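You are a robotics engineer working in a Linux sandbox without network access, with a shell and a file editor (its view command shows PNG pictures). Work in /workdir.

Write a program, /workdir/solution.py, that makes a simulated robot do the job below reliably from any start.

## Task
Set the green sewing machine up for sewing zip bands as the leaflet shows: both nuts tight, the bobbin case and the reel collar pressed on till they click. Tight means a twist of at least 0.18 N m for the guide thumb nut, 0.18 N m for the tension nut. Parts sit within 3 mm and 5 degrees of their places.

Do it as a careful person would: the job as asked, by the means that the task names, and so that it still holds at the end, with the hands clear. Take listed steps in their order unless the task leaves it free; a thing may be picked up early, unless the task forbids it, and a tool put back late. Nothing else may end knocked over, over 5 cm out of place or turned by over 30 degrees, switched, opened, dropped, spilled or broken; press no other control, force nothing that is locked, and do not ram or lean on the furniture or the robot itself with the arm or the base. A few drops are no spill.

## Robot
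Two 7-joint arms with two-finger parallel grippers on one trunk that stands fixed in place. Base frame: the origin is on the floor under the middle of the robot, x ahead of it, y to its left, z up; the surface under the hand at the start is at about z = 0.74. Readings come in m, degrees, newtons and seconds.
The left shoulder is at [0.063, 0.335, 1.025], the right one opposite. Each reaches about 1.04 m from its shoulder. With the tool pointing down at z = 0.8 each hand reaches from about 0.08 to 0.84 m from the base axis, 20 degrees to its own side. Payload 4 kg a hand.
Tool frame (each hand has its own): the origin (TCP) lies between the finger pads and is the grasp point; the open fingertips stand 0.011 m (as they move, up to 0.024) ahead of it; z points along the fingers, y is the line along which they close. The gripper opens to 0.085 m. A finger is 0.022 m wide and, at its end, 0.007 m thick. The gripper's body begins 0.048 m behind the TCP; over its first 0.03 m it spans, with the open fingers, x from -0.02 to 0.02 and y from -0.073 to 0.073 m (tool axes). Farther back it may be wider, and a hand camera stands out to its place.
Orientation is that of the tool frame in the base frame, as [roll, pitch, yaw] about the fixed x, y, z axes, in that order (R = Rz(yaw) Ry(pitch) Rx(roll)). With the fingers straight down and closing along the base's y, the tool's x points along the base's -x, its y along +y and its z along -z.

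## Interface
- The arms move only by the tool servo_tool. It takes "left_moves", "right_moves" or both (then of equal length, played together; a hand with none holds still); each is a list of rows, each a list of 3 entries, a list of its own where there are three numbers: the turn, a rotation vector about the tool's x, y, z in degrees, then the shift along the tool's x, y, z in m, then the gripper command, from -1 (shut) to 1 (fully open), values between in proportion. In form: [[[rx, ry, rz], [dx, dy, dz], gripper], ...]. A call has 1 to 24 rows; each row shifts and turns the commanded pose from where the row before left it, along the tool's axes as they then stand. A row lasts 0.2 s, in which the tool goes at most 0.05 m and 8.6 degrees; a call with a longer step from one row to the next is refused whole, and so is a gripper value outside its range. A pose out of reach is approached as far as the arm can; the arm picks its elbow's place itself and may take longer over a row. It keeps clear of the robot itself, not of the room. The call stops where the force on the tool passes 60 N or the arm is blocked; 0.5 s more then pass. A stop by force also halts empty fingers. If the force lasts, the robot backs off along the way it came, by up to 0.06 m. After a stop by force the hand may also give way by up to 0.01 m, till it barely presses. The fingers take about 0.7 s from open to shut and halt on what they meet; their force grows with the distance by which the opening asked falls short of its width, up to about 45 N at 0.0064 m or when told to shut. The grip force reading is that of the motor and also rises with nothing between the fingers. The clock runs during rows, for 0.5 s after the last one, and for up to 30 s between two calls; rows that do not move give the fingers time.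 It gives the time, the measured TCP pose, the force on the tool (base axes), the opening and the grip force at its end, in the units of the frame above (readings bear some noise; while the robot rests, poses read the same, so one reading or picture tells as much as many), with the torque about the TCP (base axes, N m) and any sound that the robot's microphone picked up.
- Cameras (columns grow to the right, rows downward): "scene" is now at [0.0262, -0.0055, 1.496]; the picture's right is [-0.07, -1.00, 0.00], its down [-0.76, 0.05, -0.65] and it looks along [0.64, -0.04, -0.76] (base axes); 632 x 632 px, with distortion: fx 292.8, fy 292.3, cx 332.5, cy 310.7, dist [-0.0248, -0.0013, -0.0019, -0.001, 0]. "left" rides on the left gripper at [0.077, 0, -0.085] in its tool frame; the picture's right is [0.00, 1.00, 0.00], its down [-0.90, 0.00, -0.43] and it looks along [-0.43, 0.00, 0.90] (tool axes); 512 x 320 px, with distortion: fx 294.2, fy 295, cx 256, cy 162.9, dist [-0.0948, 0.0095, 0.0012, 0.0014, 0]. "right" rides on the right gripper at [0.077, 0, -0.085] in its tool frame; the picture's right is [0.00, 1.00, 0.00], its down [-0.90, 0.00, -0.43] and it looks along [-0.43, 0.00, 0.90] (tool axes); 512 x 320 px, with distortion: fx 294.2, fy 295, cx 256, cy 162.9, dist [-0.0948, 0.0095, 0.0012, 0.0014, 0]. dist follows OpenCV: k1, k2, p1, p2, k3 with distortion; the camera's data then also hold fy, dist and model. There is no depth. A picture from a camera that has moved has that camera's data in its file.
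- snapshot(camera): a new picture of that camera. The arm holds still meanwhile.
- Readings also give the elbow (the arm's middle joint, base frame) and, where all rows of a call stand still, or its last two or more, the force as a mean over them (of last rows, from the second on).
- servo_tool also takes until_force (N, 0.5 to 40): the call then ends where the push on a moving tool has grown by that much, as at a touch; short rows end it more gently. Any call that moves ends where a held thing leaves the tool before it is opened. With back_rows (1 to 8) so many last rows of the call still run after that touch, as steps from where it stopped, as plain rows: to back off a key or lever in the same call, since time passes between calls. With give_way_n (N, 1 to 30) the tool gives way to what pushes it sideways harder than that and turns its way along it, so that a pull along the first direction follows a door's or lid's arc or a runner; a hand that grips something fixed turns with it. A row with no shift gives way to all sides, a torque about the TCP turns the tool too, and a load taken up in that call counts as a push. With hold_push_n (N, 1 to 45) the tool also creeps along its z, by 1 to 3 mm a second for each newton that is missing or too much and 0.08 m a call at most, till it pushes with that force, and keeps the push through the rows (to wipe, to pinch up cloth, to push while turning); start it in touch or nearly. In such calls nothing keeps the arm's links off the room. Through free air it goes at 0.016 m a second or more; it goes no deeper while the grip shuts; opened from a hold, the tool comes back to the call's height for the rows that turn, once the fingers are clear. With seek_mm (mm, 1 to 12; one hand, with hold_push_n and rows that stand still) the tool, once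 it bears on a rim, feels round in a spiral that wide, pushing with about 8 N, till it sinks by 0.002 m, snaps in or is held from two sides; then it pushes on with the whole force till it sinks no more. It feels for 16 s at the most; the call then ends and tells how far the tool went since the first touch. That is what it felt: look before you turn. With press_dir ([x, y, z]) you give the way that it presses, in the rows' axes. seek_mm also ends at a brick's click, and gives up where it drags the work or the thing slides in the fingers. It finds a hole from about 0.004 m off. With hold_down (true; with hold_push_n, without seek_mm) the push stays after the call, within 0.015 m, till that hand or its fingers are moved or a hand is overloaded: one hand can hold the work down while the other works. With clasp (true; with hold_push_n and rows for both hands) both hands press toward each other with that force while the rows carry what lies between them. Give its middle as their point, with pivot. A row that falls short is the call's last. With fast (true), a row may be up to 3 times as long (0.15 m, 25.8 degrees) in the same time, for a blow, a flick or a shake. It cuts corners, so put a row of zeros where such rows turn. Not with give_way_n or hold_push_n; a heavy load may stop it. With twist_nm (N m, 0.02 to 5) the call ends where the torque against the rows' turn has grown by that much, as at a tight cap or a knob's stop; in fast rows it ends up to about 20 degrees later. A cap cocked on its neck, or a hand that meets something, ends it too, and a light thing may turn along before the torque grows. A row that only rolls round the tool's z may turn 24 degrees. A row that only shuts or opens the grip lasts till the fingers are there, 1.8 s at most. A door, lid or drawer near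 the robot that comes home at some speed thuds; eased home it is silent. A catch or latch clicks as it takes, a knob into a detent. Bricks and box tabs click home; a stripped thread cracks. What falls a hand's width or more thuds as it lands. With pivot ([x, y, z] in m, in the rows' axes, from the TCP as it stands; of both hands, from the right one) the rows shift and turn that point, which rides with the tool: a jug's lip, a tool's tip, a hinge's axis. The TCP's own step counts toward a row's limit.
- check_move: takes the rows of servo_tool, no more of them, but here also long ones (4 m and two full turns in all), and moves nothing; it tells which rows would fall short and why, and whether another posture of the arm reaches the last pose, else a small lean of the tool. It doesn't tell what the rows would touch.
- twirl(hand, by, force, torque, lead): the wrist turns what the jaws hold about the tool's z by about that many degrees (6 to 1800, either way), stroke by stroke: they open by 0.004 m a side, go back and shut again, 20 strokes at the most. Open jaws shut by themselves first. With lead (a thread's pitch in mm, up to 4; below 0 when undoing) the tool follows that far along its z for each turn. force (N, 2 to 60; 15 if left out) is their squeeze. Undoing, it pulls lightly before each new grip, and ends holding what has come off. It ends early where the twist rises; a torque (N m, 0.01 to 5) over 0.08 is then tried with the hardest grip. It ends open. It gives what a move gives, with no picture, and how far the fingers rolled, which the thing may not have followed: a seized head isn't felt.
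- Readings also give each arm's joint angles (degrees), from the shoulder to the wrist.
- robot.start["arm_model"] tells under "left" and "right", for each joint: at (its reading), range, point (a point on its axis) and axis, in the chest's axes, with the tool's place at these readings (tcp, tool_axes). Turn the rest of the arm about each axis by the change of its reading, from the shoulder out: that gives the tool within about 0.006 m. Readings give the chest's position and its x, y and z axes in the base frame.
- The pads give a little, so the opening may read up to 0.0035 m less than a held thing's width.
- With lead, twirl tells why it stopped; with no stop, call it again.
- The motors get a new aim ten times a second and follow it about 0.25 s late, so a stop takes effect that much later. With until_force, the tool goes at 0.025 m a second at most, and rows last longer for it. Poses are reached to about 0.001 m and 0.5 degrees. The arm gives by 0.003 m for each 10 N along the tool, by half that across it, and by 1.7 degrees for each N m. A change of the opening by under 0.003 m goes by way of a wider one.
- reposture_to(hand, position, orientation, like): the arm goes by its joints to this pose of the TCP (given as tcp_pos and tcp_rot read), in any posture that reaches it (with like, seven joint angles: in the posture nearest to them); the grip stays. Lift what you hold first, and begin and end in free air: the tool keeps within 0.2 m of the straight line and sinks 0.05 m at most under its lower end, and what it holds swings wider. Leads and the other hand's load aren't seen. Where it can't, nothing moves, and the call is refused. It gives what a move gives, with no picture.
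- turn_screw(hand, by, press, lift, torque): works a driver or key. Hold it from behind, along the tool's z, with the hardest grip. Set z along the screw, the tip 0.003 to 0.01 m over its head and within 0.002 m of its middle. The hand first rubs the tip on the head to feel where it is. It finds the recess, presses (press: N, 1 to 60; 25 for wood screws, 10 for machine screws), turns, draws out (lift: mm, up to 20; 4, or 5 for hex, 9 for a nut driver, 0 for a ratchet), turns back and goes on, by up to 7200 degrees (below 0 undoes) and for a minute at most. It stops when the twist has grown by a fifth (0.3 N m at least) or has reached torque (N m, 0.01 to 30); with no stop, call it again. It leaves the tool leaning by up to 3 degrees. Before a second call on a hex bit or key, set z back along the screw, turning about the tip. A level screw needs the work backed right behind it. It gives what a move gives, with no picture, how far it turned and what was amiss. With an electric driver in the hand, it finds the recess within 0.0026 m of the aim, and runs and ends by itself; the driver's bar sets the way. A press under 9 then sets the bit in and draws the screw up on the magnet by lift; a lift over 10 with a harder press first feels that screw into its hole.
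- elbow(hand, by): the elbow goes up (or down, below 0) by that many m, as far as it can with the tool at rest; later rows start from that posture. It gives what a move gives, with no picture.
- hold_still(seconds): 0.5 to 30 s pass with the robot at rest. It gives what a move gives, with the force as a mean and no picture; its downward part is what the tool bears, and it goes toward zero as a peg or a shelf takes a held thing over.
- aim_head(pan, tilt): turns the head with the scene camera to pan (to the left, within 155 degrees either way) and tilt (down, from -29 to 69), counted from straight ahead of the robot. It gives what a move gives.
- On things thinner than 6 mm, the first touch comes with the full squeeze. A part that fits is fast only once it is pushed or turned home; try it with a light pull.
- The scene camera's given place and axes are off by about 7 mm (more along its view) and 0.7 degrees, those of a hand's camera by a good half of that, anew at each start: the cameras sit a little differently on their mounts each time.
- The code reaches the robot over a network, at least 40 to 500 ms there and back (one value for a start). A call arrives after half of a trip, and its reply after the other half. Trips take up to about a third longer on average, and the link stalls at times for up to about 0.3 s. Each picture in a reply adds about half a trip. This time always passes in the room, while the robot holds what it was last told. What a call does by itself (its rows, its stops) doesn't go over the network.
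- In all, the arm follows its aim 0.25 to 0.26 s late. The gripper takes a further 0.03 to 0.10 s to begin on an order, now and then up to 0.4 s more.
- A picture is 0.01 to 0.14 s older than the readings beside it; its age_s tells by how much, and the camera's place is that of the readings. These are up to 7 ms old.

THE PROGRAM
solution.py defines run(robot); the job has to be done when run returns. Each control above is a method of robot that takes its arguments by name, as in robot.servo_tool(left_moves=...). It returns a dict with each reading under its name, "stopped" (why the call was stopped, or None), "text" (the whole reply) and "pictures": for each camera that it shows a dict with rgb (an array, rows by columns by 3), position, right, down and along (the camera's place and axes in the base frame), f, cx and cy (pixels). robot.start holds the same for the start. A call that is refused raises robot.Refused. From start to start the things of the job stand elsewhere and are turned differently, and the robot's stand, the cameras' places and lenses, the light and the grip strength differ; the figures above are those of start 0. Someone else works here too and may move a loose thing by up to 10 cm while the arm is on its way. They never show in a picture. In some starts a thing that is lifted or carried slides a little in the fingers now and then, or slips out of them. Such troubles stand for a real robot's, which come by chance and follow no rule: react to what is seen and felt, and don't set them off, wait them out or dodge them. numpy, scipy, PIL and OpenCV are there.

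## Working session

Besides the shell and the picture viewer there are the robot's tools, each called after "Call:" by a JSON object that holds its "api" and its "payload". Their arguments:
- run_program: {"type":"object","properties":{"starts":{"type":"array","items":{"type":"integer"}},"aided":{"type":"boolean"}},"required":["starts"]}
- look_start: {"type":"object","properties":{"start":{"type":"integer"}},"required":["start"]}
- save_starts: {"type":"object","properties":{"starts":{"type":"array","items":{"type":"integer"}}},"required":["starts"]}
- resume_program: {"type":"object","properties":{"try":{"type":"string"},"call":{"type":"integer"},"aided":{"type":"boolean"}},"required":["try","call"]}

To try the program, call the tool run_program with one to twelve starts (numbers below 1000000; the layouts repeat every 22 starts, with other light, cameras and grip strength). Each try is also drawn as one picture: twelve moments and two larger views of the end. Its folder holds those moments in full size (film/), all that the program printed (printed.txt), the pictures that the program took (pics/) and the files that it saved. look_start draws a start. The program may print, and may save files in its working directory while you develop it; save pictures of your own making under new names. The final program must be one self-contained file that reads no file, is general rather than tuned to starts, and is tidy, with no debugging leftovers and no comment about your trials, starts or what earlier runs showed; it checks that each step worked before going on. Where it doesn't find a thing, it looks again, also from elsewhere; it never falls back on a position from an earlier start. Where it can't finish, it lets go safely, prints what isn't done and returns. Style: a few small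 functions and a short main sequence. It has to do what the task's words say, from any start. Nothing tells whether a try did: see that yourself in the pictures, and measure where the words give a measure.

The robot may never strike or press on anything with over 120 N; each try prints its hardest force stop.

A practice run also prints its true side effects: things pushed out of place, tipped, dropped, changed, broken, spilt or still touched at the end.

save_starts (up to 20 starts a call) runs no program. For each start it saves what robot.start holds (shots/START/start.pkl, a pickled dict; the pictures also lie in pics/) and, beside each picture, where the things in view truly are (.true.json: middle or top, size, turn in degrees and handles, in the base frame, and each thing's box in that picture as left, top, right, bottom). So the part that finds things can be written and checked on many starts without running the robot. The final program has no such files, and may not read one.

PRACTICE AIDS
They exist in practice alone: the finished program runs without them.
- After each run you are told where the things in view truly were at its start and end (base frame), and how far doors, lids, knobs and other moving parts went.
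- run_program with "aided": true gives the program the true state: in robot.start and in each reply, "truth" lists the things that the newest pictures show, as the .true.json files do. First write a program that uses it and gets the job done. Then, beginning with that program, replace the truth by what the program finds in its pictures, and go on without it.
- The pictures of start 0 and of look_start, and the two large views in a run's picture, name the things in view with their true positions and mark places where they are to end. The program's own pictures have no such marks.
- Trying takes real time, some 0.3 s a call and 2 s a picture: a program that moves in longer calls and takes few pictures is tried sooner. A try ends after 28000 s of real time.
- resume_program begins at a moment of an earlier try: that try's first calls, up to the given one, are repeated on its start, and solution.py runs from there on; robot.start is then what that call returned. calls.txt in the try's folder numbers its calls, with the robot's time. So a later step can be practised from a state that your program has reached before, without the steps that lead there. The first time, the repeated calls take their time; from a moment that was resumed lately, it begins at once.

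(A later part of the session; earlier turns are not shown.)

```bash
cd /workdir && grep -H "pop" runs/0{31,34,37,43}_start*/log.txt | cut -c1-170; grep -B12 -A12 "snappop" runs/03[47]_start*/log.txt | grep -v REACH | cut -c1-170 | head -60
```

```text
runs/031_start0/log.txt:[ 227] lowered True short 0.2 [-0.5 -0.2  0.5] {'None', 'pop', 'snap'}
runs/031_start0/log.txt:[ 228] pressed short 0.1 [ 0.3 -1.   0.2] {'None', 'pop', 'snap'}
runs/031_start21/log.txt:[ 481] sought short -0.7 [-0.9 -1.1] stopped in row 3 (left hand): it sank and bears again, or is held from two sides; the commanded pose is now 
runs/031_start21/log.txt:[ 482] lowered True short -0.7 [0.  0.6 1. ] {'snap', 'pop', 'None'}
runs/031_start21/log.txt:[ 484] pressed short -0.8 [-0.3  1.   1.3] {'snap', 'pop', 'None'}
runs/031_start7/log.txt:[ 303] lowered True short -0.1 [1.  0.2 0.1] {'pop', 'None'}
runs/031_start7/log.txt:[ 304] pressed short -0.3 [-2.7  1.9 11.9] {'pop', 'None', 'snap'}
runs/037_start3/log.txt:[ 253] seated bobbin case support 0.49 [ 0.8 -1.2 -0.5] tilt 1.1 snappop true (array([ 1.2, -0.3, -0.9]), 0, None)
runs/043_start40/log.txt:[ 255] lowered 3 short 8.4 [ 0.2 -0.7 -0.7] pop
runs/043_start40/log.txt:[ 256] lowered 3 short 8.0 [-0.7  0.5  0.7] popsnap
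runs/043_start40/log.txt:[ 258] lowered 8 short 0.9 [0.3 0.6 0.3] popsnap
runs/043_start40/log.txt:[ 260] pressed short 0.8 [-0.1  0.   1.7] popsnap
runs/043_start40/log.txt:[ 265] seated large bobbin support 0.75 [ 0.5 -0.5  0.2] tilt 0.7 popsnap true (array([ 0.2, -0.2,  0.4]), 0, None)
runs/037_start3/log.txt-[ 182] inspect tension spring [511. 191. 741.] -> (array([511. , 191.6, 740. ]), 0, 'sure 0.46', 'shots', 20, 'true', (array([ 0.9, -0.6,  0.4]), 
runs/037_start3/log.txt-[ 182] machine [586.9 -79.7 740. ] misfit 0.19
runs/037_start3/log.txt-[ 201] inspect bobbin case [439. 195. 740.] -> (array([438.4, 196.3, 740. ]), 0, 'sure 0.60', 'shots', 22, 'true', (array([ 0.6, -1.3, -0.5]), 0, 
runs/037_start3/log.txt-[ 201] MOVE fit bobbin case left w 33.5 lean -12 tilt 0 [439, 196, 769, 180, -12, 0] 16 0.0 0.0 -> [592, 49, 787, 240, -6, -10] 5 6.4 0.0
runs/037_start3/log.txt-[ 218] hover bobbin case support 0.66 [-0.7 -1.4 -0. ]
runs/037_start3/log.txt-[ 227] gripped off [-0.8  0.6  0.2] opening 0.7 [0.1 0.1 0. ]
runs/037_start3/log.txt-[ 241] in hand bobbin case shot 25 support 0.52 [-0.9  0.4  0. ] tilt 1.5 true (array([1.1, 0.3, 0.2]), 0, None)
runs/037_start3/log.txt-[ 245] lowered short -0.7 [ 1.2 -1.4 -0.6] snap
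runs/037_start3/log.txt-[ 247] pressed short -0.7 [ 0.6 -2.4  1.6] snap
runs/037_start3/log.txt:[ 253] seated bobbin case support 0.49 [ 0.8 -1.2 -0.5] tilt 1.1 snappop true (array([ 1.2, -0.3, -0.9]), 0, None)
runs/037_start3/log.txt-[ 271] inspect large bobbin [537. 361. 757.] -> (array([538. , 360.6, 756.9]), 9, 'sure 0.61', 'shots', 27, 'true', (array([-0.3, -0.1, -1.5]), 0,
runs/037_start3/log.txt-[ 271] MOVE set_down large bobbin left w 25.6 lean -6 tilt 9 [535, 358, 787, 214, 2, 2] 16 0.4 0.0 -> [400, -20, 770, 60, 3, 5] 10 0.0 0.0
runs/037_start3/log.txt-[ 283] hover large bobbin support 0.56 [-0.  -0.3 -0. ]
runs/037_start3/log.txt-[ 292] gripped off [-0.4  0.   0.6] opening -0.5 [-0.1 -0.1 -0. ]
runs/037_start3/log.txt-[ 330] inspect large bobbin [401. -20. 743.] -> (array([400.1, -19.7, 740. ]), 0, 'sure 0.67', 'shots', 30, 'true', (array([-0.2, -0.3, -0.6]), 0,
runs/037_start3/log.txt-[ 330] MOVE fit large bobbin left w 25.6 lean -18 tilt 0 [402, -20, 771, 180, -18, 0] 16 0.0 0.0 -> [592, 50, 794, 250, -6, -17] 10 0.2 0.0
runs/037_start3/log.txt-[ 346] hover large bobbin support 0.79 [-0.8 -1.3 -0. ]
runs/037_start3/log.txt-[ 355] gripped off [-0.2  0.7 -0.9] opening -0.4 [ 0.1  0.  -0.2]
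```

```bash
cd /workdir && ls runs/043_start40 | grep -v "^s[0-9]" ; head -c 600 runs/043_start40/calls.txt; grep -rhoi "heard[^\n]\{0,60\}" runs/*/printed.txt runs/*/calls.txt runs/0[12]*/log.txt 2>/dev/null | sort | uniq -c | sort -rn | head -20; grep -h "thud\|clat\|click" runs/0[34]*/log.txt | cut -c1-150 | head
```

```text
calls.txt
film
film.png
joints.txt
log.txt
pics
printed.txt
solution.py
1 6.4 s reposture_to
2 12.5 s reposture_to
3 14.7 s servo_tool
4 15.8 s hold_still
5 15.9 s snapshot
6 18.2 s servo_tool
7 19.3 s hold_still
8 19.4 s snapshot
9 21.7 s servo_tool
10 22.8 s hold_still
11 22.9 s snapshot
12 25.2 s servo_tool
13 26.3 s hold_still
14 26.4 s snapshot
15 28.7 s servo_tool
16 29.8 s hold_still
17 29.9 s snapshot
18 33.0 s servo_tool
19 34.1 s hold_still
20 34.2 s snapshot
21 36.7 s servo_tool
22 37.8 s hold_still
23 37.9 s snapshot
24 42.6 s servo_tool
25 43.7 s hold_still
26 43.9 s snapshot
27 48.4 s servo_tool
28 49.4 s hold_still
29 49.5 s snapshot
30 54.0 s servo      4 heard': 's
      1 heard: s
      1 heard': 'pop'} 
```

```bash
cd /workdir && wc -l src/*.py dev/*.py && cat src/a_geometry.py src/b_camera.py
```

```text
   213 src/a_geometry.py
   241 src/b_camera.py
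   390 src/c_parts.py
   268 src/d_arm.py
   133 src/e_bench.py
   108 src/f_stock.py
   365 src/g_handling.py
   102 src/h_main.py
    40 dev/ba.py
    34 dev/base0.py
    56 dev/base1.py
    65 dev/base2.py
    96 dev/base3.py
     4 dev/build.py
    21 dev/collect.py
    17 dev/data.py
    35 dev/drops.py
    85 dev/geo.py
    16 dev/geo2.py
    64 dev/hooks.py
    25 dev/kin0.py
    27 dev/lib.py
    35 dev/lib2.py
    12 dev/lib3.py
    27 dev/meas.py
    14 dev/mont.py
     3 dev/only.py
    17 dev/springs.py
    25 dev/sum.py
    12 dev/t0.py
    27 dev/t_avg.py
    25 dev/t_close.py
    28 dev/t_col.py
    15 dev/t_conf.py
    17 dev/t_crops.py
    25 dev/t_dims.py
    37 dev/t_find.py
     8 dev/t_gal.py
     7 dev/t_machine.py
    10 dev/t_one.py
    44 dev/t_plan.py
    11 dev/t_recal.py
    21 dev/t_rims.py
    18 dev/t_survey.py
     9 dev/view.py
     9 dev/x1.py
  2861 total
"""Sets the green sewing machine up for zip bands, in the order of its leaflet.

Lengths are in mm, angles in degrees, poses are 4 x 4 matrices in the base frame.
"""
import functools
import itertools
from dataclasses import dataclass, field, replace

import cv2
import numpy as np
from scipy.optimize import linear_sum_assignment
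from scipy.sparse.csgraph import dijkstra
from scipy.spatial.transform import Rotation

TABLE = 740.0
UP = np.array([0.0, 0.0, 1.0])


class Trouble(Exception):
    """A step did not work."""


class Lost(Trouble):
    """The part is not in the fingers."""


class Missing(Trouble):
    """The part cannot be found."""


# ---------------------------------------------------------------- geometry

def turn(vector):
    return Rotation.from_rotvec(np.radians(vector)).as_matrix()


def turn_vector(matrix):
    return np.degrees(Rotation.from_matrix(matrix).as_rotvec())


def pose(position=(0, 0, 0), rotation=(0, 0, 0)):
    """A pose from a position and a rotation vector or matrix."""
    result = np.eye(4)
    result[:3, :3] = rotation if np.ndim(rotation) == 2 else turn(rotation)
    result[:3, 3] = position
    return result


def apply(frame, points):
    return np.asarray(points) @ frame[:3, :3].T + frame[:3, 3]


def raised(frame, height):
    return pose(UP * height) @ frame


def inverse(frame):
    return np.linalg.inv(frame)


def length(vectors):
    return np.linalg.norm(vectors, axis=-1)


def tilt(frame):
    return np.degrees(np.arccos(np.clip(frame[2, 2], -1, 1)))


def heading(frame):
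    return np.degrees(np.arctan2(frame[1, 0], frame[0, 0]))


def ring(radius, z, centre=(0, 0), count=32):
    angle = np.arange(count) * 2 * np.pi / count
    return np.c_[centre[0] + radius * np.cos(angle), centre[1] + radius * np.sin(angle), np.full(count, z)]


def circle(radius, z, centre=(0, 0)):
    """Rows of points and directions along a level circle."""
    out = ring(1, 0, count=int(10 + 1.2 * radius))
    return np.c_[radius * out + [*centre, z], np.cross(UP, out)]


def corners(*ranges):
    return np.array(list(itertools.product(*ranges)), float)


@dataclass
class Solid:
    """A box or, with a radius, a cylinder, which may narrow upward by taper per mm or have a bore."""
    frame: np.ndarray
    half: np.ndarray
    radius: float = 0.0
    taper: float = 0.0
    bore: float = -np.inf

    def moved(self, frame):
        return replace(self, frame=frame @ self.frame)

    def bounds(self):
        reach = np.abs(self.frame[:3, :3]) @ self.half + abs(self.taper) * self.half[2]
        return self.frame[:3, 3] - reach, self.frame[:3, 3] + reach

    def distance(self, points):
        local = (points - self.frame[:3, 3]) @ self.frame[:3, :3]
        x, y, z = np.moveaxis(np.abs(local) - self.half, -1, 0)
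        if self.radius:
            out = np.hypot(local[..., 0], local[..., 1])
            side = np.maximum(out - self.radius + self.taper * local[..., 2], self.bore - out)
        else:
            side = np.hypot(np.maximum(x, 0), np.maximum(y, 0)) + np.minimum(np.maximum(x, y), 0)
        return np.hypot(np.maximum(side, 0), np.maximum(z, 0)) + np.minimum(np.maximum(side, z), 0)

    def edges(self):
        """Rows of points and directions along its edges."""
        if self.radius:
            rows = [circle(self.radius - self.taper * z, z) for z in (-self.half[2], self.half[2])]
        else:
            rows = []
            for axis, half in zip(np.eye(3), self.half):
                count = round(half / 3)
                spans = [np.linspace(-half, half, 2 * count + 1)[1::2] if along else (-other, other)
                         for along, other in zip(axis, self.half)]
                rows += [np.r_[point, axis] for point in corners(*spans)]
        rows = np.vstack(rows)
        return np.c_[apply(self.frame, rows[:, :3]), rows[:, 3:] @ self.frame[:3, :3].T]

    def hides(self, eye, points):
        back = inverse(self.frame)
        start = apply(back, points)
        way = apply(back, eye) - start + 1e-9
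        half = self.half - 0.5
        a, b = (-half - start) / way, (half - start) / way
        enter, leave = np.minimum(a, b).max(-1), np.maximum(a, b).min(-1)
        return (enter < leave) & (leave > 0) & (enter < 1)


def box(xs, ys, zs):
    ranges = np.array([xs, ys, zs], float)
    return Solid(pose(ranges.mean(1)), np.ptp(ranges, axis=1) / 2)


def rod(radius, zs, centre=(0, 0), **more):
    return Solid(pose([*centre, np.mean(zs)]), np.array([radius, radius, np.ptp(zs) / 2]), radius, **more)


# ---------------------------------------------------------------- the machine
# Its frame lies on the table under the middle of the bed: x to the right, y to the back.

BED = 35.7
BAY, PIN, STUD = (-128, 5), (-28, -60), (4, -60)
TOP_POST, CONE_POST, REEL_POST = (5.4, 14.6), (222, 20), (-222, -35)
BOLTS = corners((-248, 248), (-82, 82))
BODY = [
    box((-260, 260), (-94, 94), (0, 10)),
    box((-180, 180), (-88, -29), (10, BED)), box((-180, 180), (39, 88), (10, BED)),
    box((-180, -162), (-88, 88), (10, BED)), box((-94, 180), (-88, 88), (10, BED)),
    box((-87, -35), (-13, 43), (110, 215)), box((-35, 100), (-8.5, 40), (150, 206)),
    box((85, 152), (-20, 52), (BED, 210)), box((150, 183), (-23, 53), (126, 204)),
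]
CONTROLS = [rod(9, (215, 228), (-67, 20)), box((-62, -48), (-36, -13), (172, 190)),
            box((-75, -50), (-5, 30), (BED, 110)), box((108, 136), (-31, -20), (101, 129))]
POSTS = [rod(3, (BED, 47), PIN), rod(3, (BED, 56), STUD), rod(3, (211, 254), TOP_POST),
         rod(5, (16, 88), CONE_POST), rod(5, (14, 60), REEL_POST)] + [rod(6, (10, 14), bolt) for bolt in BOLTS]
SEATS = [rod(11, (206, 211), TOP_POST), rod(10, (10, 16), CONE_POST), rod(32, (10, 14), REEL_POST),
         rod(20.4, (10, 18.5), BAY)]


# ---------------------------------------------------------------- the hand

def fingertip(opening):
    """How far the fingertips stand ahead of the TCP."""
    return np.sqrt(57.5 ** 2 - (opening / 2 - 5.5) ** 2) - 33.2


def linkage(opening):
    """The outer joints (y, z) of a finger's linkage, from the palm outward."""
    swing = np.arccos((opening / 2 - 5.5) / 57.5) - 0.99
    elbow = np.array([30.6 + 31.7 * np.cos(swing), -83.7 + 31.7 * np.sin(swing)])
    return elbow, np.array([opening / 2 + 25.7, fingertip(opening) - 51])


def hand_spheres(opening):
    """Rows (x, y, z, radius) that cover hand and wrist; the first FINGER_SPHERES are the pads."""
    face, tip = opening / 2, fingertip(opening)
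    elbow, knuckle = linkage(opening)
    pads = [(x, face + y, tip - 2.5, 2.5) for x in (-8.5, 0, 8.5) for y in (2.5, 5)]
    pads += [(x, face + 6.5, tip - z, 6.5) for x in (-4.5, 4.5) for z in (11, 20, 29)]
    links = [(x, *(elbow + (knuckle - elbow) * t), 9) for x in (-7, 7) for t in (0, 0.33, 0.67, 1)]
    links += [(x, face + 15, tip - 40, 10) for x in (-8, 8)]
    links += [(x, 14 + face * t, -75 + (tip + 30) * t, 9) for x in (-10, 10) for t in (0.3, 0.7)]
    links += [(0, 40, -80, 16), (0, 12, -100, 30), (50, 30, -151, 20), (66, 25, -151, 17)]
    body = [(-42, 0, -94, 15), (-42, 0, -110, 15), (81, 0, -98, 22), (55, 0, -115, 18), (64, 0, -151, 18)]
    body += [(0, 0, -z, 39) for z in (115, 140, 165, 190, 215)] + [(0, 0, -z, 49) for z in (255, 282, 310)]
    mirror = np.array([1, -1, 1, 1])
    return np.vstack([pads, pads * mirror, links, links * mirror, body])


FINGER_SPHERES = 24


def finger_outlines(opening):
    """Convex point sets that cover what the hand's camera sees of the fingers."""
    face, tip = opening / 2, fingertip(opening)
    elbow, knuckle = linkage(opening)
    pad = np.vstack([corners((-11, 11), (face, face + 8), (tip, tip - 38)),
                     corners((-11, 11), [face + 14], (tip - 6, tip - 38))])
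    links = np.vstack([corners((-19, 19), (face + 1, face + 14), [tip - 37]), corners((-19, 19), [5], [-72]),
                       corners((-15, 15), [face + 16], [tip - 26]),
                       corners((-15, 15), [knuckle[0] + 8], [knuckle[1] + 7]),
                       corners((-15, 15), [elbow[0] + 9], [max(elbow[1], -75)])])
    return [piece * [1, side, 1] for piece in (pad, links) for side in (1, -1)]


# ---------------------------------------------------------------- pictures

@dataclass
class Camera:
    """What is learnt about a hand's camera: its pose on the tool and how it shows the table's wood."""
    mount: np.ndarray
    wood: np.ndarray = None


class Shot:
    """A picture of a hand's camera with the tool pose that it was taken from."""

    def __init__(self, picture, camera, tool, opening):
        self.camera, self.tool = camera, tool
        self.rgb = picture["rgb"].astype(np.float32)
        self.focal = np.array([picture["f"], picture["fy"]])
        self.centre = np.array([picture["cx"], picture["cy"]])
        self.lens = np.array(picture["dist"], float)
        self.clear = np.zeros(self.rgb.shape[:2], np.uint8)
        self.clear[2:-2, 2:-2] = 1
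        for piece in finger_outlines(opening):
            hull = cv2.convexHull(self.project(apply(tool, piece)).round().astype(np.int32))
            cv2.fillConvexPoly(self.clear, hull, 0)
        self.clear = cv2.erode(self.clear, np.ones((7, 7), np.uint8))

    @property
    def frame(self):
        return self.tool @ self.camera.mount

    @property
    def eye(self):
        return self.frame[:3, 3]

    def project(self, points):
        frame = self.frame
        local = (points - frame[:3, 3]) @ frame[:3, :3]
        flat = local[..., :2] / np.maximum(local[..., 2:], 1.0)
        r2 = np.minimum((flat ** 2).sum(-1, keepdims=True), 2.0)
        k1, k2, p1, p2 = self.lens[:4]
        skew = np.array([p2, p1])
        bent = flat * (1 + k1 * r2 + k2 * r2 ** 2 + 2 * (flat @ skew)[..., None]) + skew * r2
        return bent * self.focal + self.centre

    def on_level(self, pixels, z):
        """Where the rays through these pixels come down to the height z."""
        bent = (np.reshape(pixels, (-1, 1, 2)) - self.centre) / self.focal
        flat = cv2.undistortPoints(bent, np.eye(3), self.lens)[:, 0]
        rays = np.c_[flat, np.ones(len(flat))] @ self.frame[:3, :3].T
        return self.eye + rays * ((z - self.eye[2]) / np.minimum(rays[:, 2], -0.05))[:, None]

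    def colours(self):
        """Maps from 0 to 1 of how much each pixel shows each material."""
        redness, blueness, light = log_colour(cv2.GaussianBlur(self.rgb, (0, 0), 0.7))
        redness, blueness = redness - self.camera.wood[0], blueness - self.camera.wood[1]
        tint = -redness - 0.38 * blueness - 0.1
        wood = (abs(redness) < 0.08) & (abs(blueness) < 0.2) & (self.clear > 0)
        green = (tint > 0.1) & (abs(blueness - 0.31) < 0.08) & (self.clear > 0)
        light = light - np.median(np.r_[light[wood], light[green] - 0.15, np.median(light)])
        grey = ramp(redness, -0.08, -0.16) * ramp(tint, 0.11, 0.06) * ramp(blueness, 0.62, 0.52)
        ripple = cv2.GaussianBlur(np.maximum(cv2.GaussianBlur(light, (0, 0), 3) - light, 0), (0, 0), 1.5)
        maps = dict(grey=grey, black=grey * ramp(light, 0.1, -0.4), metal=grey * ramp(light, -0.6, -0.25),
                    cream=grey * ramp(light, -0.4, -0.1) * ramp(blueness, 0.42, 0.34),
                    red=ramp(redness, 0.15, 0.3) * ramp(blueness, -0.05, 0.08),
                    blue=ramp(blueness, 0.48, 0.6) * ramp(redness, -0.3, -0.4),
                    brass=ramp(tint, -0.02, 0.06) * ramp(blueness, 0.0, -0.15),
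                    wire=0.6 * ramp(redness, 0.05, -0.2) + 0.8 * ramp(ripple, 0, 0.25),
                    wood=ramp(abs(redness), 0.14, 0.08) * ramp(tint, 0.0, -0.04))
        return {name: (values * self.clear).astype(np.float32) for name, values in maps.items()}

    def grain(self):
        """The direction across the picture's edges as a vector of twice the angle, near 0 where there is no edge."""
        down, right = np.gradient(cv2.GaussianBlur(self.rgb, (0, 0), 0.6), axis=(0, 1))
        xx, yy, xy = (right * right).sum(-1), (down * down).sum(-1), (right * down).sum(-1)
        scale = self.clear / (cv2.dilate(xx + yy, np.ones((5, 5))) + 8)
        return cv2.GaussianBlur(np.dstack([(xx - yy) * scale, 2 * xy * scale]), (0, 0), 0.9)

    def sees(self, points, solids=()):
        seen = read(self.clear, self.project(points), cv2.INTER_NEAREST) > 0
        for solid in solids:
            seen &= ~solid.hides(self.eye, points)
        return seen


def ramp(values, zero, one):
    return np.clip((values - zero) / (one - zero), 0, 1)


def log_colour(rgb):
    red, green, blue = np.moveaxis(np.log(rgb + 4), -1, 0)
    return red - green, blue - green, green


def learn_wood(shots):
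    """Sets the colour of the table's wood for the camera of these shots; other colours count from it."""
    redness, blueness, _ = log_colour(np.vstack([shot.rgb[shot.clear > 0][::7] for shot in shots]))
    brown = (redness > 0.15) & (redness < 0.7) & (blueness < -0.2)
    shots[0].camera.wood = np.median(redness[brown]), np.median(blueness[brown])


def read(image, pixels, interpolation=cv2.INTER_LINEAR):
    """The image's values at an array of pixels of any shape; 0 outside."""
    flat = np.clip(pixels, -9, 9999).astype(np.float32).reshape(len(pixels), -1, 2)
    values = cv2.remap(image, flat, None, interpolation)
    return values.reshape(pixels.shape[:-1] + image.shape[2:])


def edge_offsets(strength, steps, reach):
    """Picks a peak in each row of edge strengths, favouring near ones; gives its offset and strength."""
    inner = strength[:, 1:-1]
    peaks = inner * ((inner >= strength[:, 2:]) & (inner > strength[:, :-2]))
    best = np.argmax(peaks * np.exp(-(steps[1:-1] / reach) ** 2), axis=1) + 1
    a, b, c = (strength[np.arange(len(best)), best + i] for i in (-1, 0, 1))
    fine = np.clip(0.5 * (a - c) / np.minimum(a - 2 * b + c, -1e-6), -1, 1)
    return steps[best] + fine * (steps[1] - steps[0]), b * (peaks.max(1) > 0)


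def slopes(image, pixels, normals, reach):
    """The image's change per pixel along the normals, out to reach on both sides."""
    steps = np.arange(-reach - 1, reach + 1.01, 0.5)
    line = pixels[:, None] + normals[:, None] * steps[:, None]
    sideways = (normals[:, ::-1] * [1, -1])[:, None]
    profile = sum(read(image, line + k * sideways, cv2.INTER_CUBIC) for k in (-1, 0, 1)) / 3
    return profile[:, 2:] - profile[:, :-2], steps[1:-1]


def robust_step(jacobian, offsets, weights, spread, prior, slack):
    """The change of the unknowns that best explains the offsets, and draws them by prior within slack."""
    step = np.zeros(len(prior))
    for _ in range(6):
        w = weights / (1 + ((offsets - jacobian @ step) / spread) ** 2)
        step = np.linalg.solve(jacobian.T @ (jacobian * w[:, None]) + np.diag(slack ** -2.0),
                               jacobian.T @ (w * offsets) + prior / slack ** 2)
    return step


def pixel_shifts(shot, points, normals, frame):
    """How far the points' pixels go along the normals per mm and per degree that frame moves in itself."""
    local, base = apply(inverse(frame), points), shot.project(points)
    moves = list(np.eye(3)) + [np.cross(axis, local) * np.pi / 180 for axis in np.eye(3)]
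    return np.stack([((shot.project(apply(frame, local + 0.01 * move)) - base) * normals).sum(1) / 0.01
                     for move in moves], axis=1)


# ---------------------------------------------------------------- finding the machine

def greenness(shot):
    redness, blueness, _ = log_colour(shot.rgb)
    return ramp(redness - shot.camera.wood[0], -0.12, -0.34) * ramp(blueness - shot.camera.wood[1], 0.52, 0.42)


def rough_machine(shots):
    """The bed is the long patch that is green from every side."""
    grid = np.stack(np.meshgrid(np.arange(250, 1000, 4.0), np.arange(-560, 560, 4.0), [TABLE + BED]), -1)[:, :, 0]
    seen = np.array([shot.sees(grid) for shot in shots])
    green = np.array([read(greenness(shot), shot.project(grid)) > 0.5 for shot in shots]) & seen
    patch = ((green.sum(0) > 0.75 * seen.sum(0)) & (seen.sum(0) >= 3)).astype(np.float32)
    best = (0, None)
    for yaw in range(-135, -44, 3):
        axes = turn([0, 0, yaw])
        local = np.abs(np.stack(np.meshgrid(*[np.arange(-220, 221, 4.0)] * 2, [0]), -1)[:, :, 0] @ axes)
        outside = np.maximum(local[..., 0] - 180, local[..., 1] - 88)
        kernel = (outside < 0) / np.sum(outside < 0) - (abs(outside - 15) < 15) / np.sum(abs(outside - 15) < 15)
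        match = cv2.filter2D(patch, -1, kernel, borderType=cv2.BORDER_CONSTANT)
        if match.max() > best[0]:
            best = (match.max(), pose([*grid.reshape(-1, 3)[match.argmax(), :2], TABLE], axes))
    if best[0] < 0.4:
        raise Trouble("the sewing machine is not in sight")
    return best[1]


def machine_edges(eye):
    """Sharp edges of the machine as seen from eye, in its frame: points, directions, and +1 or -1 where
    it is known that the picture gets brighter or darker outward."""
    def loop(points, per_side, sign):
        ways = np.roll(points, -1, 0) - points
        share = (np.arange(per_side)[:, None, None] + 0.5) / per_side
        return np.c_[(points + share * ways).reshape(-1, 3), np.tile(ways, (per_side, 1)),
                     np.full(per_side * len(points), sign)]

    def square(centre, half, z):
        return np.c_[centre + half * np.array([[-1, -1], [1, -1], [1, 1], [-1, 1]]), np.full(4, z)]

    rows = [loop(square((0, 0), np.array([180, 88]), BED), 30, 0), loop(square(BAY, 33.75, BED), 12, 1),
            loop(ring(32.1, 14, REEL_POST), 1, 0)]
    rows += [loop(ring(5.9, 13.7, bolt, 8), 1, 0) for bolt in BOLTS]
    for centre, radius, zs in ((REEL_POST, 5, (25, 55)), (CONE_POST, 5, (30, 75)), (TOP_POST, 3, (222, 245))):
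        aside = np.cross(UP, np.r_[centre, 0] - eye)
        for side in (-1, 1):
            rows += [[*(np.r_[centre, z] + aside * side * radius / length(aside)), *UP, 0] for z in np.linspace(*zs, 8)]
    rows = np.vstack(rows)
    return rows[:, :3], rows[:, 3:6] / length(rows[:, 3:6])[:, None], rows[:, 6]


def fit_machine(shots, machine):
    """Fits the machine's pose and both cameras' mounts to the machine's edges in all the shots."""
    cameras = list({id(shot.camera): shot.camera for shot in shots}.values())
    slack = np.r_[50, 50, 1e-3, 1e-3, 1e-3, 10, np.tile([4, 4, 6, 0.5, 0.5, 0.5], len(cameras))]
    moved = np.zeros(len(slack))
    for reach in (16, 10, 6, 4, 3, 2, 2):
        solids, equations = [solid.moved(machine) for solid in BODY], []
        for shot in shots:
            eye = apply(inverse(machine), shot.eye)
            points, ways, signs = machine_edges(eye)
            if reach > 5:
                points, ways, signs = points[:120], ways[:120], signs[:120]
                points[np.cross(ways, eye - points)[:, 2] < 0, 2] = 10
            points, ahead = apply(machine, points), apply(machine, points + ways)
            seen = shot.sees(points, solids)
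            if seen.sum() < 10:
                continue
            points, pixels, signs = points[seen], shot.project(points[seen]), signs[seen, None]
            along = shot.project(ahead[seen]) - pixels
            normals = along[:, ::-1] * [-1, 1] / length(along)[:, None]
            if reach > 5:
                change, steps = slopes(greenness(shot), pixels, normals, reach)
                strength = np.maximum(-60 * change, 0)
            else:
                change, steps = slopes(shot.rgb, pixels, normals, reach)
                strength = np.where(signs == 0, length(change), np.maximum(signs * change.sum(-1) / 1.7, 0))
            offsets, strength = edge_offsets(strength, steps, reach)
            jacobian = np.zeros((len(points), len(slack)))
            jacobian[:, :6] = pixel_shifts(shot, points, normals, machine)
            column = 6 + 6 * [camera is shot.camera for camera in cameras].index(True)
            jacobian[:, column:column + 6] = -pixel_shifts(shot, points, normals, shot.frame)
            equations.append(np.c_[jacobian, offsets, np.clip(strength / 12 - 0.2, 0, 1)])
        equations = np.vstack(equations)
        jacobian, offsets, weights = equations[:, :-2], equations[:, -2], equations[:, -1]
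        step = robust_step(jacobian, offsets, weights * 4, 0.2 * reach, -moved, slack)
        moved += step
        machine = machine @ pose(step[:3], step[3:6])
        for camera, change in zip(cameras, step[6:].reshape(-1, 6)):
            camera.mount = camera.mount @ pose(change[:3], change[3:])
    misfit = np.median(abs(offsets[weights > 0.3]))
    if misfit > 0.8:
        raise Trouble("the sewing machine's edges do not fit")
    DEBUG.update(moved=moved, misfit=misfit, n=(weights > 0.3).sum())
    return machine
```

```bash
cd /workdir && cat src/d_arm.py src/e_bench.py
```

```text
# ---------------------------------------------------------------- where an arm can be

DOWN = np.diag([-1.0, 1.0, -1.0])
UPPER_ARM, FOREARM, HAND = 421.0, 314.0, 309.5
WIDE = 85.0
STIFFNESS = np.array([6.0, 6.0, 2.6])       # N per mm


def stack(positions, rotations):
    frames = np.tile(np.eye(4), (len(rotations), 1, 1))
    frames[:, :3, :3], frames[:, :3, 3] = rotations, positions
    return frames


def downward(yaws, leans):
    """Tool orientations for each pair: at yaw 0 the camera is on the robot's side, and a lean above 0 raises it."""
    return turn(np.outer(yaws, UP)) @ DOWN @ turn(np.outer(leans, [0, 1, 0]))


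def frames_of(settings):
    """Tool poses from rows of x, y, z, yaw, and the fingers' lean toward x and y."""
    swing = turn(np.c_[settings[:, 5], -settings[:, 4], np.zeros(len(settings))])
    return stack(settings[:, :3], swing @ turn(np.outer(settings[:, 3], UP)) @ DOWN)


def nearest(spheres, solids):
    """The gap between each sphere (x, y, z, radius in the last axis) and the table or the nearest solid, up to 25."""
    points, radii = spheres[..., :3].reshape(-1, 3), spheres[..., 3].ravel()
    low, high = (points.T - radii - 25).copy(), (points.T + radii + 25).copy()
    lowest, highest = low.min(1, initial=np.inf), high.max(1, initial=-np.inf)
    gaps = np.minimum(points[:, 2] - TABLE - radii, 25.0)
    for solid in solids:
        start, end = solid.bounds
        if np.all((start < highest) & (end > lowest)):
            near = np.flatnonzero((low[2] < end[2]) & (low[1] < end[1]) & (high[1] > start[1])
                                  & (low[0] < end[0]) & (high[0] > start[0]))
            if len(near):
                gaps[near] = np.minimum(gaps[near], solid.distance(points[near]) - radii[near])
    return gaps.reshape(spheres.shape[:-1])


def carried(frames, spheres):
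    points = spheres[:, :3] @ frames[:, :3, :3].transpose(0, 2, 1) + frames[:, None, :3, 3]
    return np.concatenate([points, np.broadcast_to(spheres[:, 3:], points.shape[:2] + (1,))], axis=-1)


class Reach:
    """An arm's geometry, with its elbow up."""

    def __init__(self, shoulder):
        self.shoulder = shoulder
        self.trail = np.zeros((0, 6))       # the settings of its latest routes

    def joints(self, frames):
        """Elbow, wrist, the camera's turn away from the elbow, and the room left to the nearest joint limit."""
        x, z = frames[:, :3, 0], frames[:, :3, 2]
        wrist = frames[:, :3, 3] - HAND * z
        span = length(wrist - self.shoulder)
        out = (wrist - self.shoulder) / span[:, None]
        along = (UPPER_ARM ** 2 - FOREARM ** 2 + span ** 2) / (2 * span)
        rise = UP - out * out[:, 2:]
        rise *= (np.sqrt(np.maximum(UPPER_ARM ** 2 - along ** 2, 0)) / length(rise))[:, None]
        elbow = self.shoulder + out * along[:, None] + rise
        back = (elbow - wrist) / length(elbow - wrist)[:, None]
        bend = np.degrees(np.arccos(np.clip(-(back * z).sum(1), -1, 1)))
        roll = np.degrees(np.arctan2((np.cross(x, back) * z).sum(1), (back * x).sum(1))) % 360
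        ease = np.min([722 - span, span - 285, bend - 18, 108 - bend, roll - 22, 338 - roll], axis=0)
        return elbow, wrist, roll, ease

    def room(self, frames, opening, solids, load=None):
        """For each tool pose, the gap to the surroundings and the room to the joint limits.
        The pads may come 3 mm closer than the rest; load holds spheres that ride with the tool."""
        elbow, wrist, _, ease = self.joints(frames)
        spheres = carried(frames, np.vstack([hand_spheres(opening)] + ([] if load is None else [load])))
        low_elbow = elbow - UP * 0.3 * np.maximum(elbow[:, 2:] - wrist[:, 2:], 0)
        forearm = [np.c_[wrist + (low_elbow - wrist) * share, np.full(len(frames), 50)] for share in (0.15, 0.3, 0.5, 0.7)]
        gaps = nearest(np.concatenate([spheres, np.stack(forearm, axis=1)], axis=1), solids)
        gaps[:, :FINGER_SPHERES] += 3
        return gaps.min(1), ease

    def setting(self, frame):
        """The row for frames_of, with the yaw counted so that going from row to row avoids the wrist's stop."""
        z = frame[:3, 2]
        lean = z[:2] / max(length(z[:2]), 1e-9) * np.degrees(np.arctan2(length(z[:2]), -z[2]))
        x = turn([lean[1], -lean[0], 0]).T @ frame[:3, 0]
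        _, wrist, roll, _ = self.joints(frame[None])
        about = np.degrees(np.arctan2(*(wrist[0] - self.shoulder)[1::-1])) + roll[0]
        return np.r_[frame[:3, 3], about + (np.degrees(np.arctan2(-x[1], -x[0])) - about + 180) % 360 - 180, lean]

    def waypoints(self, start, goal):
        """Settings that a route may go through: over either end, drawn in or not, and between them."""
        rows = []
        for end, other in ((start, goal), (goal, start)):
            out = (end[:2] - self.shoulder[:2]) / length(end[:2] - self.shoulder[:2])
            for lift, pull in itertools.product((0, 30, 70, 120, 190, 260, 330), (0, 50, 120)):
                place = end[:3] + np.r_[-out * pull, lift]
                rows += [np.r_[place, end[3:]], np.r_[place, other[3], end[4:]], np.r_[place, end[3], out * 15]]
            rows += [np.r_[end[:3] - back * frames_of(end[None])[0, :3, 2], end[3:]] for back in (50, 110)]
        middle = (start + goal) / 2
        for x, y, z in itertools.product((400, middle[0], 760), (start[1], middle[1], goal[1]), (870, 960, 1060)):
            rows.append(np.r_[x, y, z, middle[3], np.interp(x, (400, 760), (0, 25)), 0])
        return np.array(rows)

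    def route(self, start, goal, opening, solids, load, margin, scatter):
        """The settings of a short way between two tool poses that keeps the margin, or None.
        So many waypoints as scatter says are added by chance."""
        start, goal = self.setting(start), self.setting(goal)
        nodes = np.vstack([start, goal, self.waypoints(start, goal), self.trail])
        chance = np.random.default_rng(len(self.trail))
        nodes = np.vstack([nodes, chance.choice(nodes, scatter) + chance.normal(0, [30, 30, 30, 25, 12, 12], (scatter, 6))])
        gaps, ease = self.room(frames_of(nodes), opening, solids, load)
        keep = (np.arange(len(nodes)) < 2) | ((gaps > margin) & (ease > 0))
        nodes, gaps, ease = nodes[keep], np.minimum(gaps[keep] - 1, margin), np.minimum(ease[keep] - 3, 0)

        def free(a, b):
            share = np.linspace(0, 1, int(3 + 4 * rows_between(nodes[a], nodes[b])))
            way = share * 45 * rows_between(nodes[a], nodes[b])
            found = self.room(frames_of(nodes[a] + np.outer(share, nodes[b] - nodes[a])), opening, solids, load)
            needed = np.minimum(np.minimum(gaps[a] + 0.1 * way, gaps[b] + 0.1 * way[::-1]), margin)
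            return np.all(found[0] > needed) and np.all(found[1] > min(ease[a], ease[b]))

        change = nodes[:, None] - nodes
        cost = rows_between(0, change) + length(change[..., :3]) / 90 + 4
        known = set()
        for _ in range(1500):
            distance, before = dijkstra(cost, indices=0, return_predecessors=True)
            if np.isinf(distance[1]):
                return None
            path = [1]
            while path[0] != 0:
                path.insert(0, before[path[0]])
            for leg in sorted(zip(path, path[1:]), key=lambda pair: min(pair)):
                if leg not in known and not free(*leg):
                    cost[leg] = np.inf
                    break
                known.add(leg)
            else:
                return nodes[path]
        return None


def rows_between(a, b):
    """How many rows of 45 mm and 8 degrees it takes from one setting to another."""
    change = b - a
    return np.maximum(length(change[..., :3]) / 45, (abs(change[..., 3]) + length(change[..., 4:])) / 8)


# ---------------------------------------------------------------- moving an arm

class Arm(Reach):
    """One arm: its readings, the pose that it was last sent to (aim), and its moves."""

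    def __init__(self, robot, side):
        self.robot, self.side, self.sign = robot, side, 1 if side == "left" else -1
        start = robot.start
        super().__init__(1000 * np.array(start["chest position"]) + [60, 335 * self.sign, 0])
        self.take(start)
        self.aim, self.asked, self.moves, self.heard = self.tool, WIDE, 1, ""
        self.cramped = False        # whether its posture has kept it from getting somewhere
        picture = start["pictures"][side]
        left, _, right = np.linalg.svd(np.array([picture["right"], picture["down"], picture["along"]]).T)
        self.camera = Camera(inverse(self.tool) @ pose(1000 * np.array(picture["position"]), left @ right))
        self.home = stack([400, 560 * self.sign, 1060], downward([180], [0]))[0]

    def take(self, reply):
        def reading(name):
            return np.array(reply.get(f"{self.side}_mean {name}", reply[f"{self.side}_{name}"]))
        self.tool = pose(1000 * reading("tcp_pos"), Rotation.from_euler("xyz", reading("tcp_rot"), True).as_matrix())
        self.force, self.torque = reading("force"), reading("ft_torque")
        self.opening, self.elbow = 1000 * reading("opening"), 1000 * reading("elbow")
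        self.swivel = abs(reading("joint angles")[2])
        return reply

    def play(self, frames, **options):
        """Sends the tool through these poses; tells whether one of the options has ended that early."""
        for first in range(0, len(frames), 24):
            rows = []
            for frame in frames[first:first + 24]:
                step = inverse(self.aim) @ frame
                spin, shift = turn_vector(step[:3, :3]).round(1), step[:3, 3].round(1)
                rows.append([spin.tolist(), (shift / 1000).round(4).tolist(), self.asked / 42.5 - 1])
                self.aim = self.aim @ pose(shift, spin)
            reply = self.take(self.robot.servo_tool(**{f"{self.side}_moves": rows}, **options))
            self.heard += str(reply.get("heard") or "")
            stopped = reply["stopped"] or next((key for key in reply if "out of reach" in key), None)
            if stopped:
                self.aim = self.tool
                if "left the tool" in stopped:
                    raise Lost("it slipped out of the fingers")
                if not reply["stopped"]:
                    self.cramped = True
                    self.lift_elbow()
                if not reply["stopped"] or ("seek_mm" not in options and "asked" not in stopped):
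                    raise Trouble(f"the {self.side} arm was stopped: {stopped}")
                return True
        return False

    def glide(self, goal, speed=1.0):
        """Goes straight to a pose or setting through free air, gently at both ends."""
        start = self.setting(self.aim)
        goal = self.setting(goal) if goal.ndim == 2 else goal
        steps = np.r_[0.4, np.ones(int(rows_between(start, goal) / speed)), 0.7, 0.4, 0.15, 0.05, 0]
        self.play(frames_of(start + np.outer(np.cumsum(steps) / steps.sum(), goal - start)))
        self.trim()

    def trim(self):
        """Learns from where the unloaded tool has ended up how far its aim is off."""
        error = inverse(self.aim) @ self.tool
        if length(self.force) < 3:
            self.moves = self.moves + 1 if length(error[:3, 3]) < 4 else 1
            gain = max(1 / self.moves, 0.25)
            self.aim = self.aim @ pose(gain * error[:3, 3], gain * turn_vector(error[:3, :3]))

    def lower(self, depth, force):
        """Goes straight down by depth (up, below 0), or till the push has grown by force; tells whether it touched."""
        top = self.aim
        touched = self.play([raised(top, -z) for z in np.linspace(0, depth, int(abs(depth) / 4) + 2)[1:]], until_force=force)
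        if touched:
            self.aim = raised(top, self.tool[2, 3] - top[2, 3])
        return touched

    def press(self):
        """Pushes down with about 12 N from a touch, and eases off without ever pulling."""
        self.play([raised(self.aim, -z) for z in (1.5, 3, 4.5, 4.5, 4.5, 3, 2, 1)])

    def seek(self):
        """Feels round for the hole or post under the held part and pushes it on, then takes the load off."""
        if not self.play([self.aim] * 3, seek_mm=4, hold_push_n=8, press_dir=(-self.aim[2, :3]).tolist()):
            self.aim = pose(-self.force / STIFFNESS) @ self.tool
            self.play([self.tool] * 3)
        self.moves = 0

    def set_opening(self, width):
        width = float(np.clip(width, 0, WIDE))
        if abs(width - self.asked) > 0.5:
            self.asked = width
            self.play([self.aim] * 2)

    def follow(self, route):
        self.trail = np.vstack([self.trail, route])[-12:]
        for setting in route[1:]:
            self.glide(setting)
        if length(self.elbow - self.joints(self.tool[None])[0][0]) > 60:
            self.lift_elbow()

    def lift_elbow(self):
        self.take(self.robot.elbow(hand=self.side, by=0.2))
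        self.aim = self.tool

    def unfold(self):
        """Goes from high over the table to its home pose, in a posture with the elbow up."""
        angles = Rotation.from_matrix(self.home[:3, :3]).as_euler("xyz", degrees=True)
        try:
            self.take(self.robot.reposture_to(hand=self.side, position=(self.home[:3, 3] / 1000).tolist(),
                                              orientation=angles.tolist(), like=[-34, 14, 0, 88, 0, 78, 34]))
        except self.robot.Refused:
            self.glide(self.home)
        self.aim, self.moves, self.cramped = self.tool, 1, False

    def rest(self):
        return self.take(self.robot.hold_still(seconds=0.5))

    def shoot(self):
        self.rest()
        picture = self.robot.snapshot(camera=self.side)["pictures"][self.side]
        return Shot(picture, self.camera, self.tool, self.opening)


# ---------------------------------------------------------------- the bench

# For the left hand: where its camera stands, and the tool's yaw and lean. The right hand's are mirrored.
SURVEY = [((400, 440, 1160), 180, 15), ((500, 480, 1170), 180, 22), ((600, 440, 1170), 180, 25),
          ((690, 480, 1170), 180, 28), ((770, 420, 1160), 180, 30), ((770, 110, 1150), 180, 25),
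          ((600, 130, 1150), 180, 25), ((560, 230, 1140), 270, 0), ((420, 120, 1140), 180, 15),
          ((560, -60, 1150), 90, 0)]

CLUTTER = box((200, 1100), (-900, 900), (TABLE, TABLE + 22))     # blocks and trays may lie anywhere


def backdrop(shots, machine):
    """Solids for the leaflets and the wall, which rise behind the machine and lean away from it."""
    xs, ys = np.arange(700, 1100, 5.0), np.arange(-560, 760, 5.0)
    grid = np.stack(np.meshgrid(xs, ys, [TABLE]), -1)[:, :, 0]
    seen = np.array([shot.sees(grid, [solid.moved(machine) for solid in BODY]) for shot in shots])
    wood = np.array([read(shot.colours["wood"], shot.project(grid)) > 0.5 for shot in shots]) & seen
    covered = ((wood.sum(0) <= 0.25 * seen.sum(0)) & (seen.any(0) | (xs > 850))).astype(np.uint8)
    covered = cv2.morphologyEx(covered, cv2.MORPH_CLOSE, np.ones((3, 3), np.uint8))
    covered = cv2.morphologyEx(covered, cv2.MORPH_OPEN, np.ones((23, 23), np.uint8))
    solids = [box((1010, 1100), (-900, 900), (TABLE, 1600))]
    for first in range(0, len(ys), 12):
        rows, columns = np.nonzero(covered[first:first + 12])
        if len(columns) and xs[columns.min()] < 930:
            span = ys[first + rows[columns < columns.min() + 12]]
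            foot = pose([xs[columns.min()] - 4, 0, TABLE], [0, 36, 0])
            solids.append(box((0, 120), (span.min() - 10, span.max() + 10), (0, 335)).moved(foot))
    return solids


class Bench:
    """Both arms and all that is known of the work on the table."""

    def __init__(self, robot):
        self.arms = [Arm(robot, "left"), Arm(robot, "right")]
        self.parts = make_parts()
        self.machine, self.body, self.fixed = None, [], []
        self.busy = None        # the arm that is away from its home pose
        self.held = None        # the move whose part is in its fingers

    def solids(self, *without):
        """Everything that a hand has to keep clear of, but for the given parts."""
        loose = [part for part in self.parts if part.pose is not None and part not in without]
        return self.fixed + [solid for part in loose for solid in part.at(part.pose)]

    def seat_of(self, part):
        return self.machine @ pose([*part.seat.centre, part.seat.height])

    def way(self, arm, start, goal, opening, move):
        """A free route between two tool poses, with the part of a move in the hand if there is one; or None."""
        part = move and move.part
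        load = move and carried(inverse(move.grasp)[None], part.spheres)[0]
        for margin, scatter in ((16, 0), (11, 0), (7, 200)):
            route = arm.route(start, goal, opening, self.solids(part) + [CLUTTER], load, margin, scatter)
            if route is not None:
                return route
        return None

    def go(self, arm, goal):
        route = self.way(arm, arm.aim, goal, arm.opening, self.held)
        if route is None:
            raise Trouble(f"the {arm.side} arm has no free way")
        arm.follow(route)

    def travel(self, arm, goal):
        """Takes the arm and what it holds to a pose, once its posture is good and the other arm is out of the way."""
        if self.busy is not arm or arm.cramped or (arm.swivel > 45 and not self.held):
            self.park()
        self.busy = arm
        self.go(arm, goal)

    def park(self):
        """Takes the busy arm home; there it leaves any awkward posture that it has drifted into."""
        arm = self.busy
        if arm:
            if not (arm.cramped and arm.tool[2, 3] > 1030):
                self.go(arm, arm.home)
            if arm.cramped or arm.swivel > 12:
                arm.unfold()
        self.busy = None

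    def survey(self):
        """Looks over the whole table from high above with both hands' cameras."""
        self.park()
        shots = []
        for arm in self.arms:
            for eye, yaw, lean in SURVEY:
                axes = downward([yaw * arm.sign], [lean])[0]
                self.travel(arm, pose(np.multiply(eye, [1, arm.sign, 1]) - axes @ arm.camera.mount[:3, 3], axes))
                arm.set_opening(WIDE)
                shots.append(arm.shoot())
            learn_wood(shots[-len(SURVEY):])
        return shots

    def find_machine(self, shots):
        self.machine = fit_machine(shots, rough_machine(shots))
        self.body = [solid.moved(self.machine) for solid in BODY]
        self.fixed = self.body + [solid.moved(self.machine) for solid in CONTROLS + POSTS + SEATS]
        self.fixed += backdrop(shots, self.machine)

    def viewpoint(self, arm, point, slant, distance=180, avoid=()):
        """A free pose from which the hand's camera sees a point, about slant degrees from straight above
        and not from where the shots in avoid were taken; with its cost."""
        yaws, leans, ranges, aside = corners(range(0, 360, 20), (-15, -5, 7, 20, 33, 48),
                                             distance + np.array([0, 50, 110]), (-0.4, 0, 0.4)).T
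        axes = downward(yaws, leans)
        sight = aside[:, None] * (axes @ arm.camera.mount[:3, 0]) + axes @ arm.camera.mount[:3, :3] @ [0, -0.1, 1]
        sight /= length(sight)[:, None]
        eyes = point - sight * ranges[:, None]
        frames = stack(eyes - axes @ arm.camera.mount[:3, 3], axes)
        solids = self.solids()
        gaps, ease = arm.room(frames, WIDE, solids)
        rays = point + UP * 8 + (eyes - point)[:, None] * np.linspace(0.2, 1, 17)[:, None]
        blocked = nearest(np.concatenate([rays, np.zeros(rays.shape[:2] + (1,))], axis=-1), self.body).min(1) < 14
        roll = arm.joints(frames)[2] - arm.joints(arm.aim[None])[2]
        cost = abs(np.degrees(np.arccos(-sight[:, 2])) - slant) / 6 + (ranges - distance) / 25
        cost += abs(roll) / 60 + 3 * abs(aside) + 12 * blocked
        for shot in avoid:
            cost += 10 * ramp(length(sight - (point - shot.eye) / length(point - shot.eye)), 0.5, 0.1)
        cost[(gaps < 20) | (ease < 4)] = np.inf
        return frames[cost.argmin()], cost.min()

    def look_at(self, arm, point, slant, **options):
        """Takes a close picture of a point, with this arm unless the other gets a much better view."""
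        views = [(self.viewpoint(other, point, slant, **options), other) for other in self.arms]
        (frame, cost), arm = min(views, key=lambda view: view[0][1] + 5 * (view[1] is not arm))
        if np.isinf(cost):
            raise Trouble("no camera gets a view of it")
        self.travel(arm, frame)
        arm.set_opening(WIDE)
        return arm.shoot()
```

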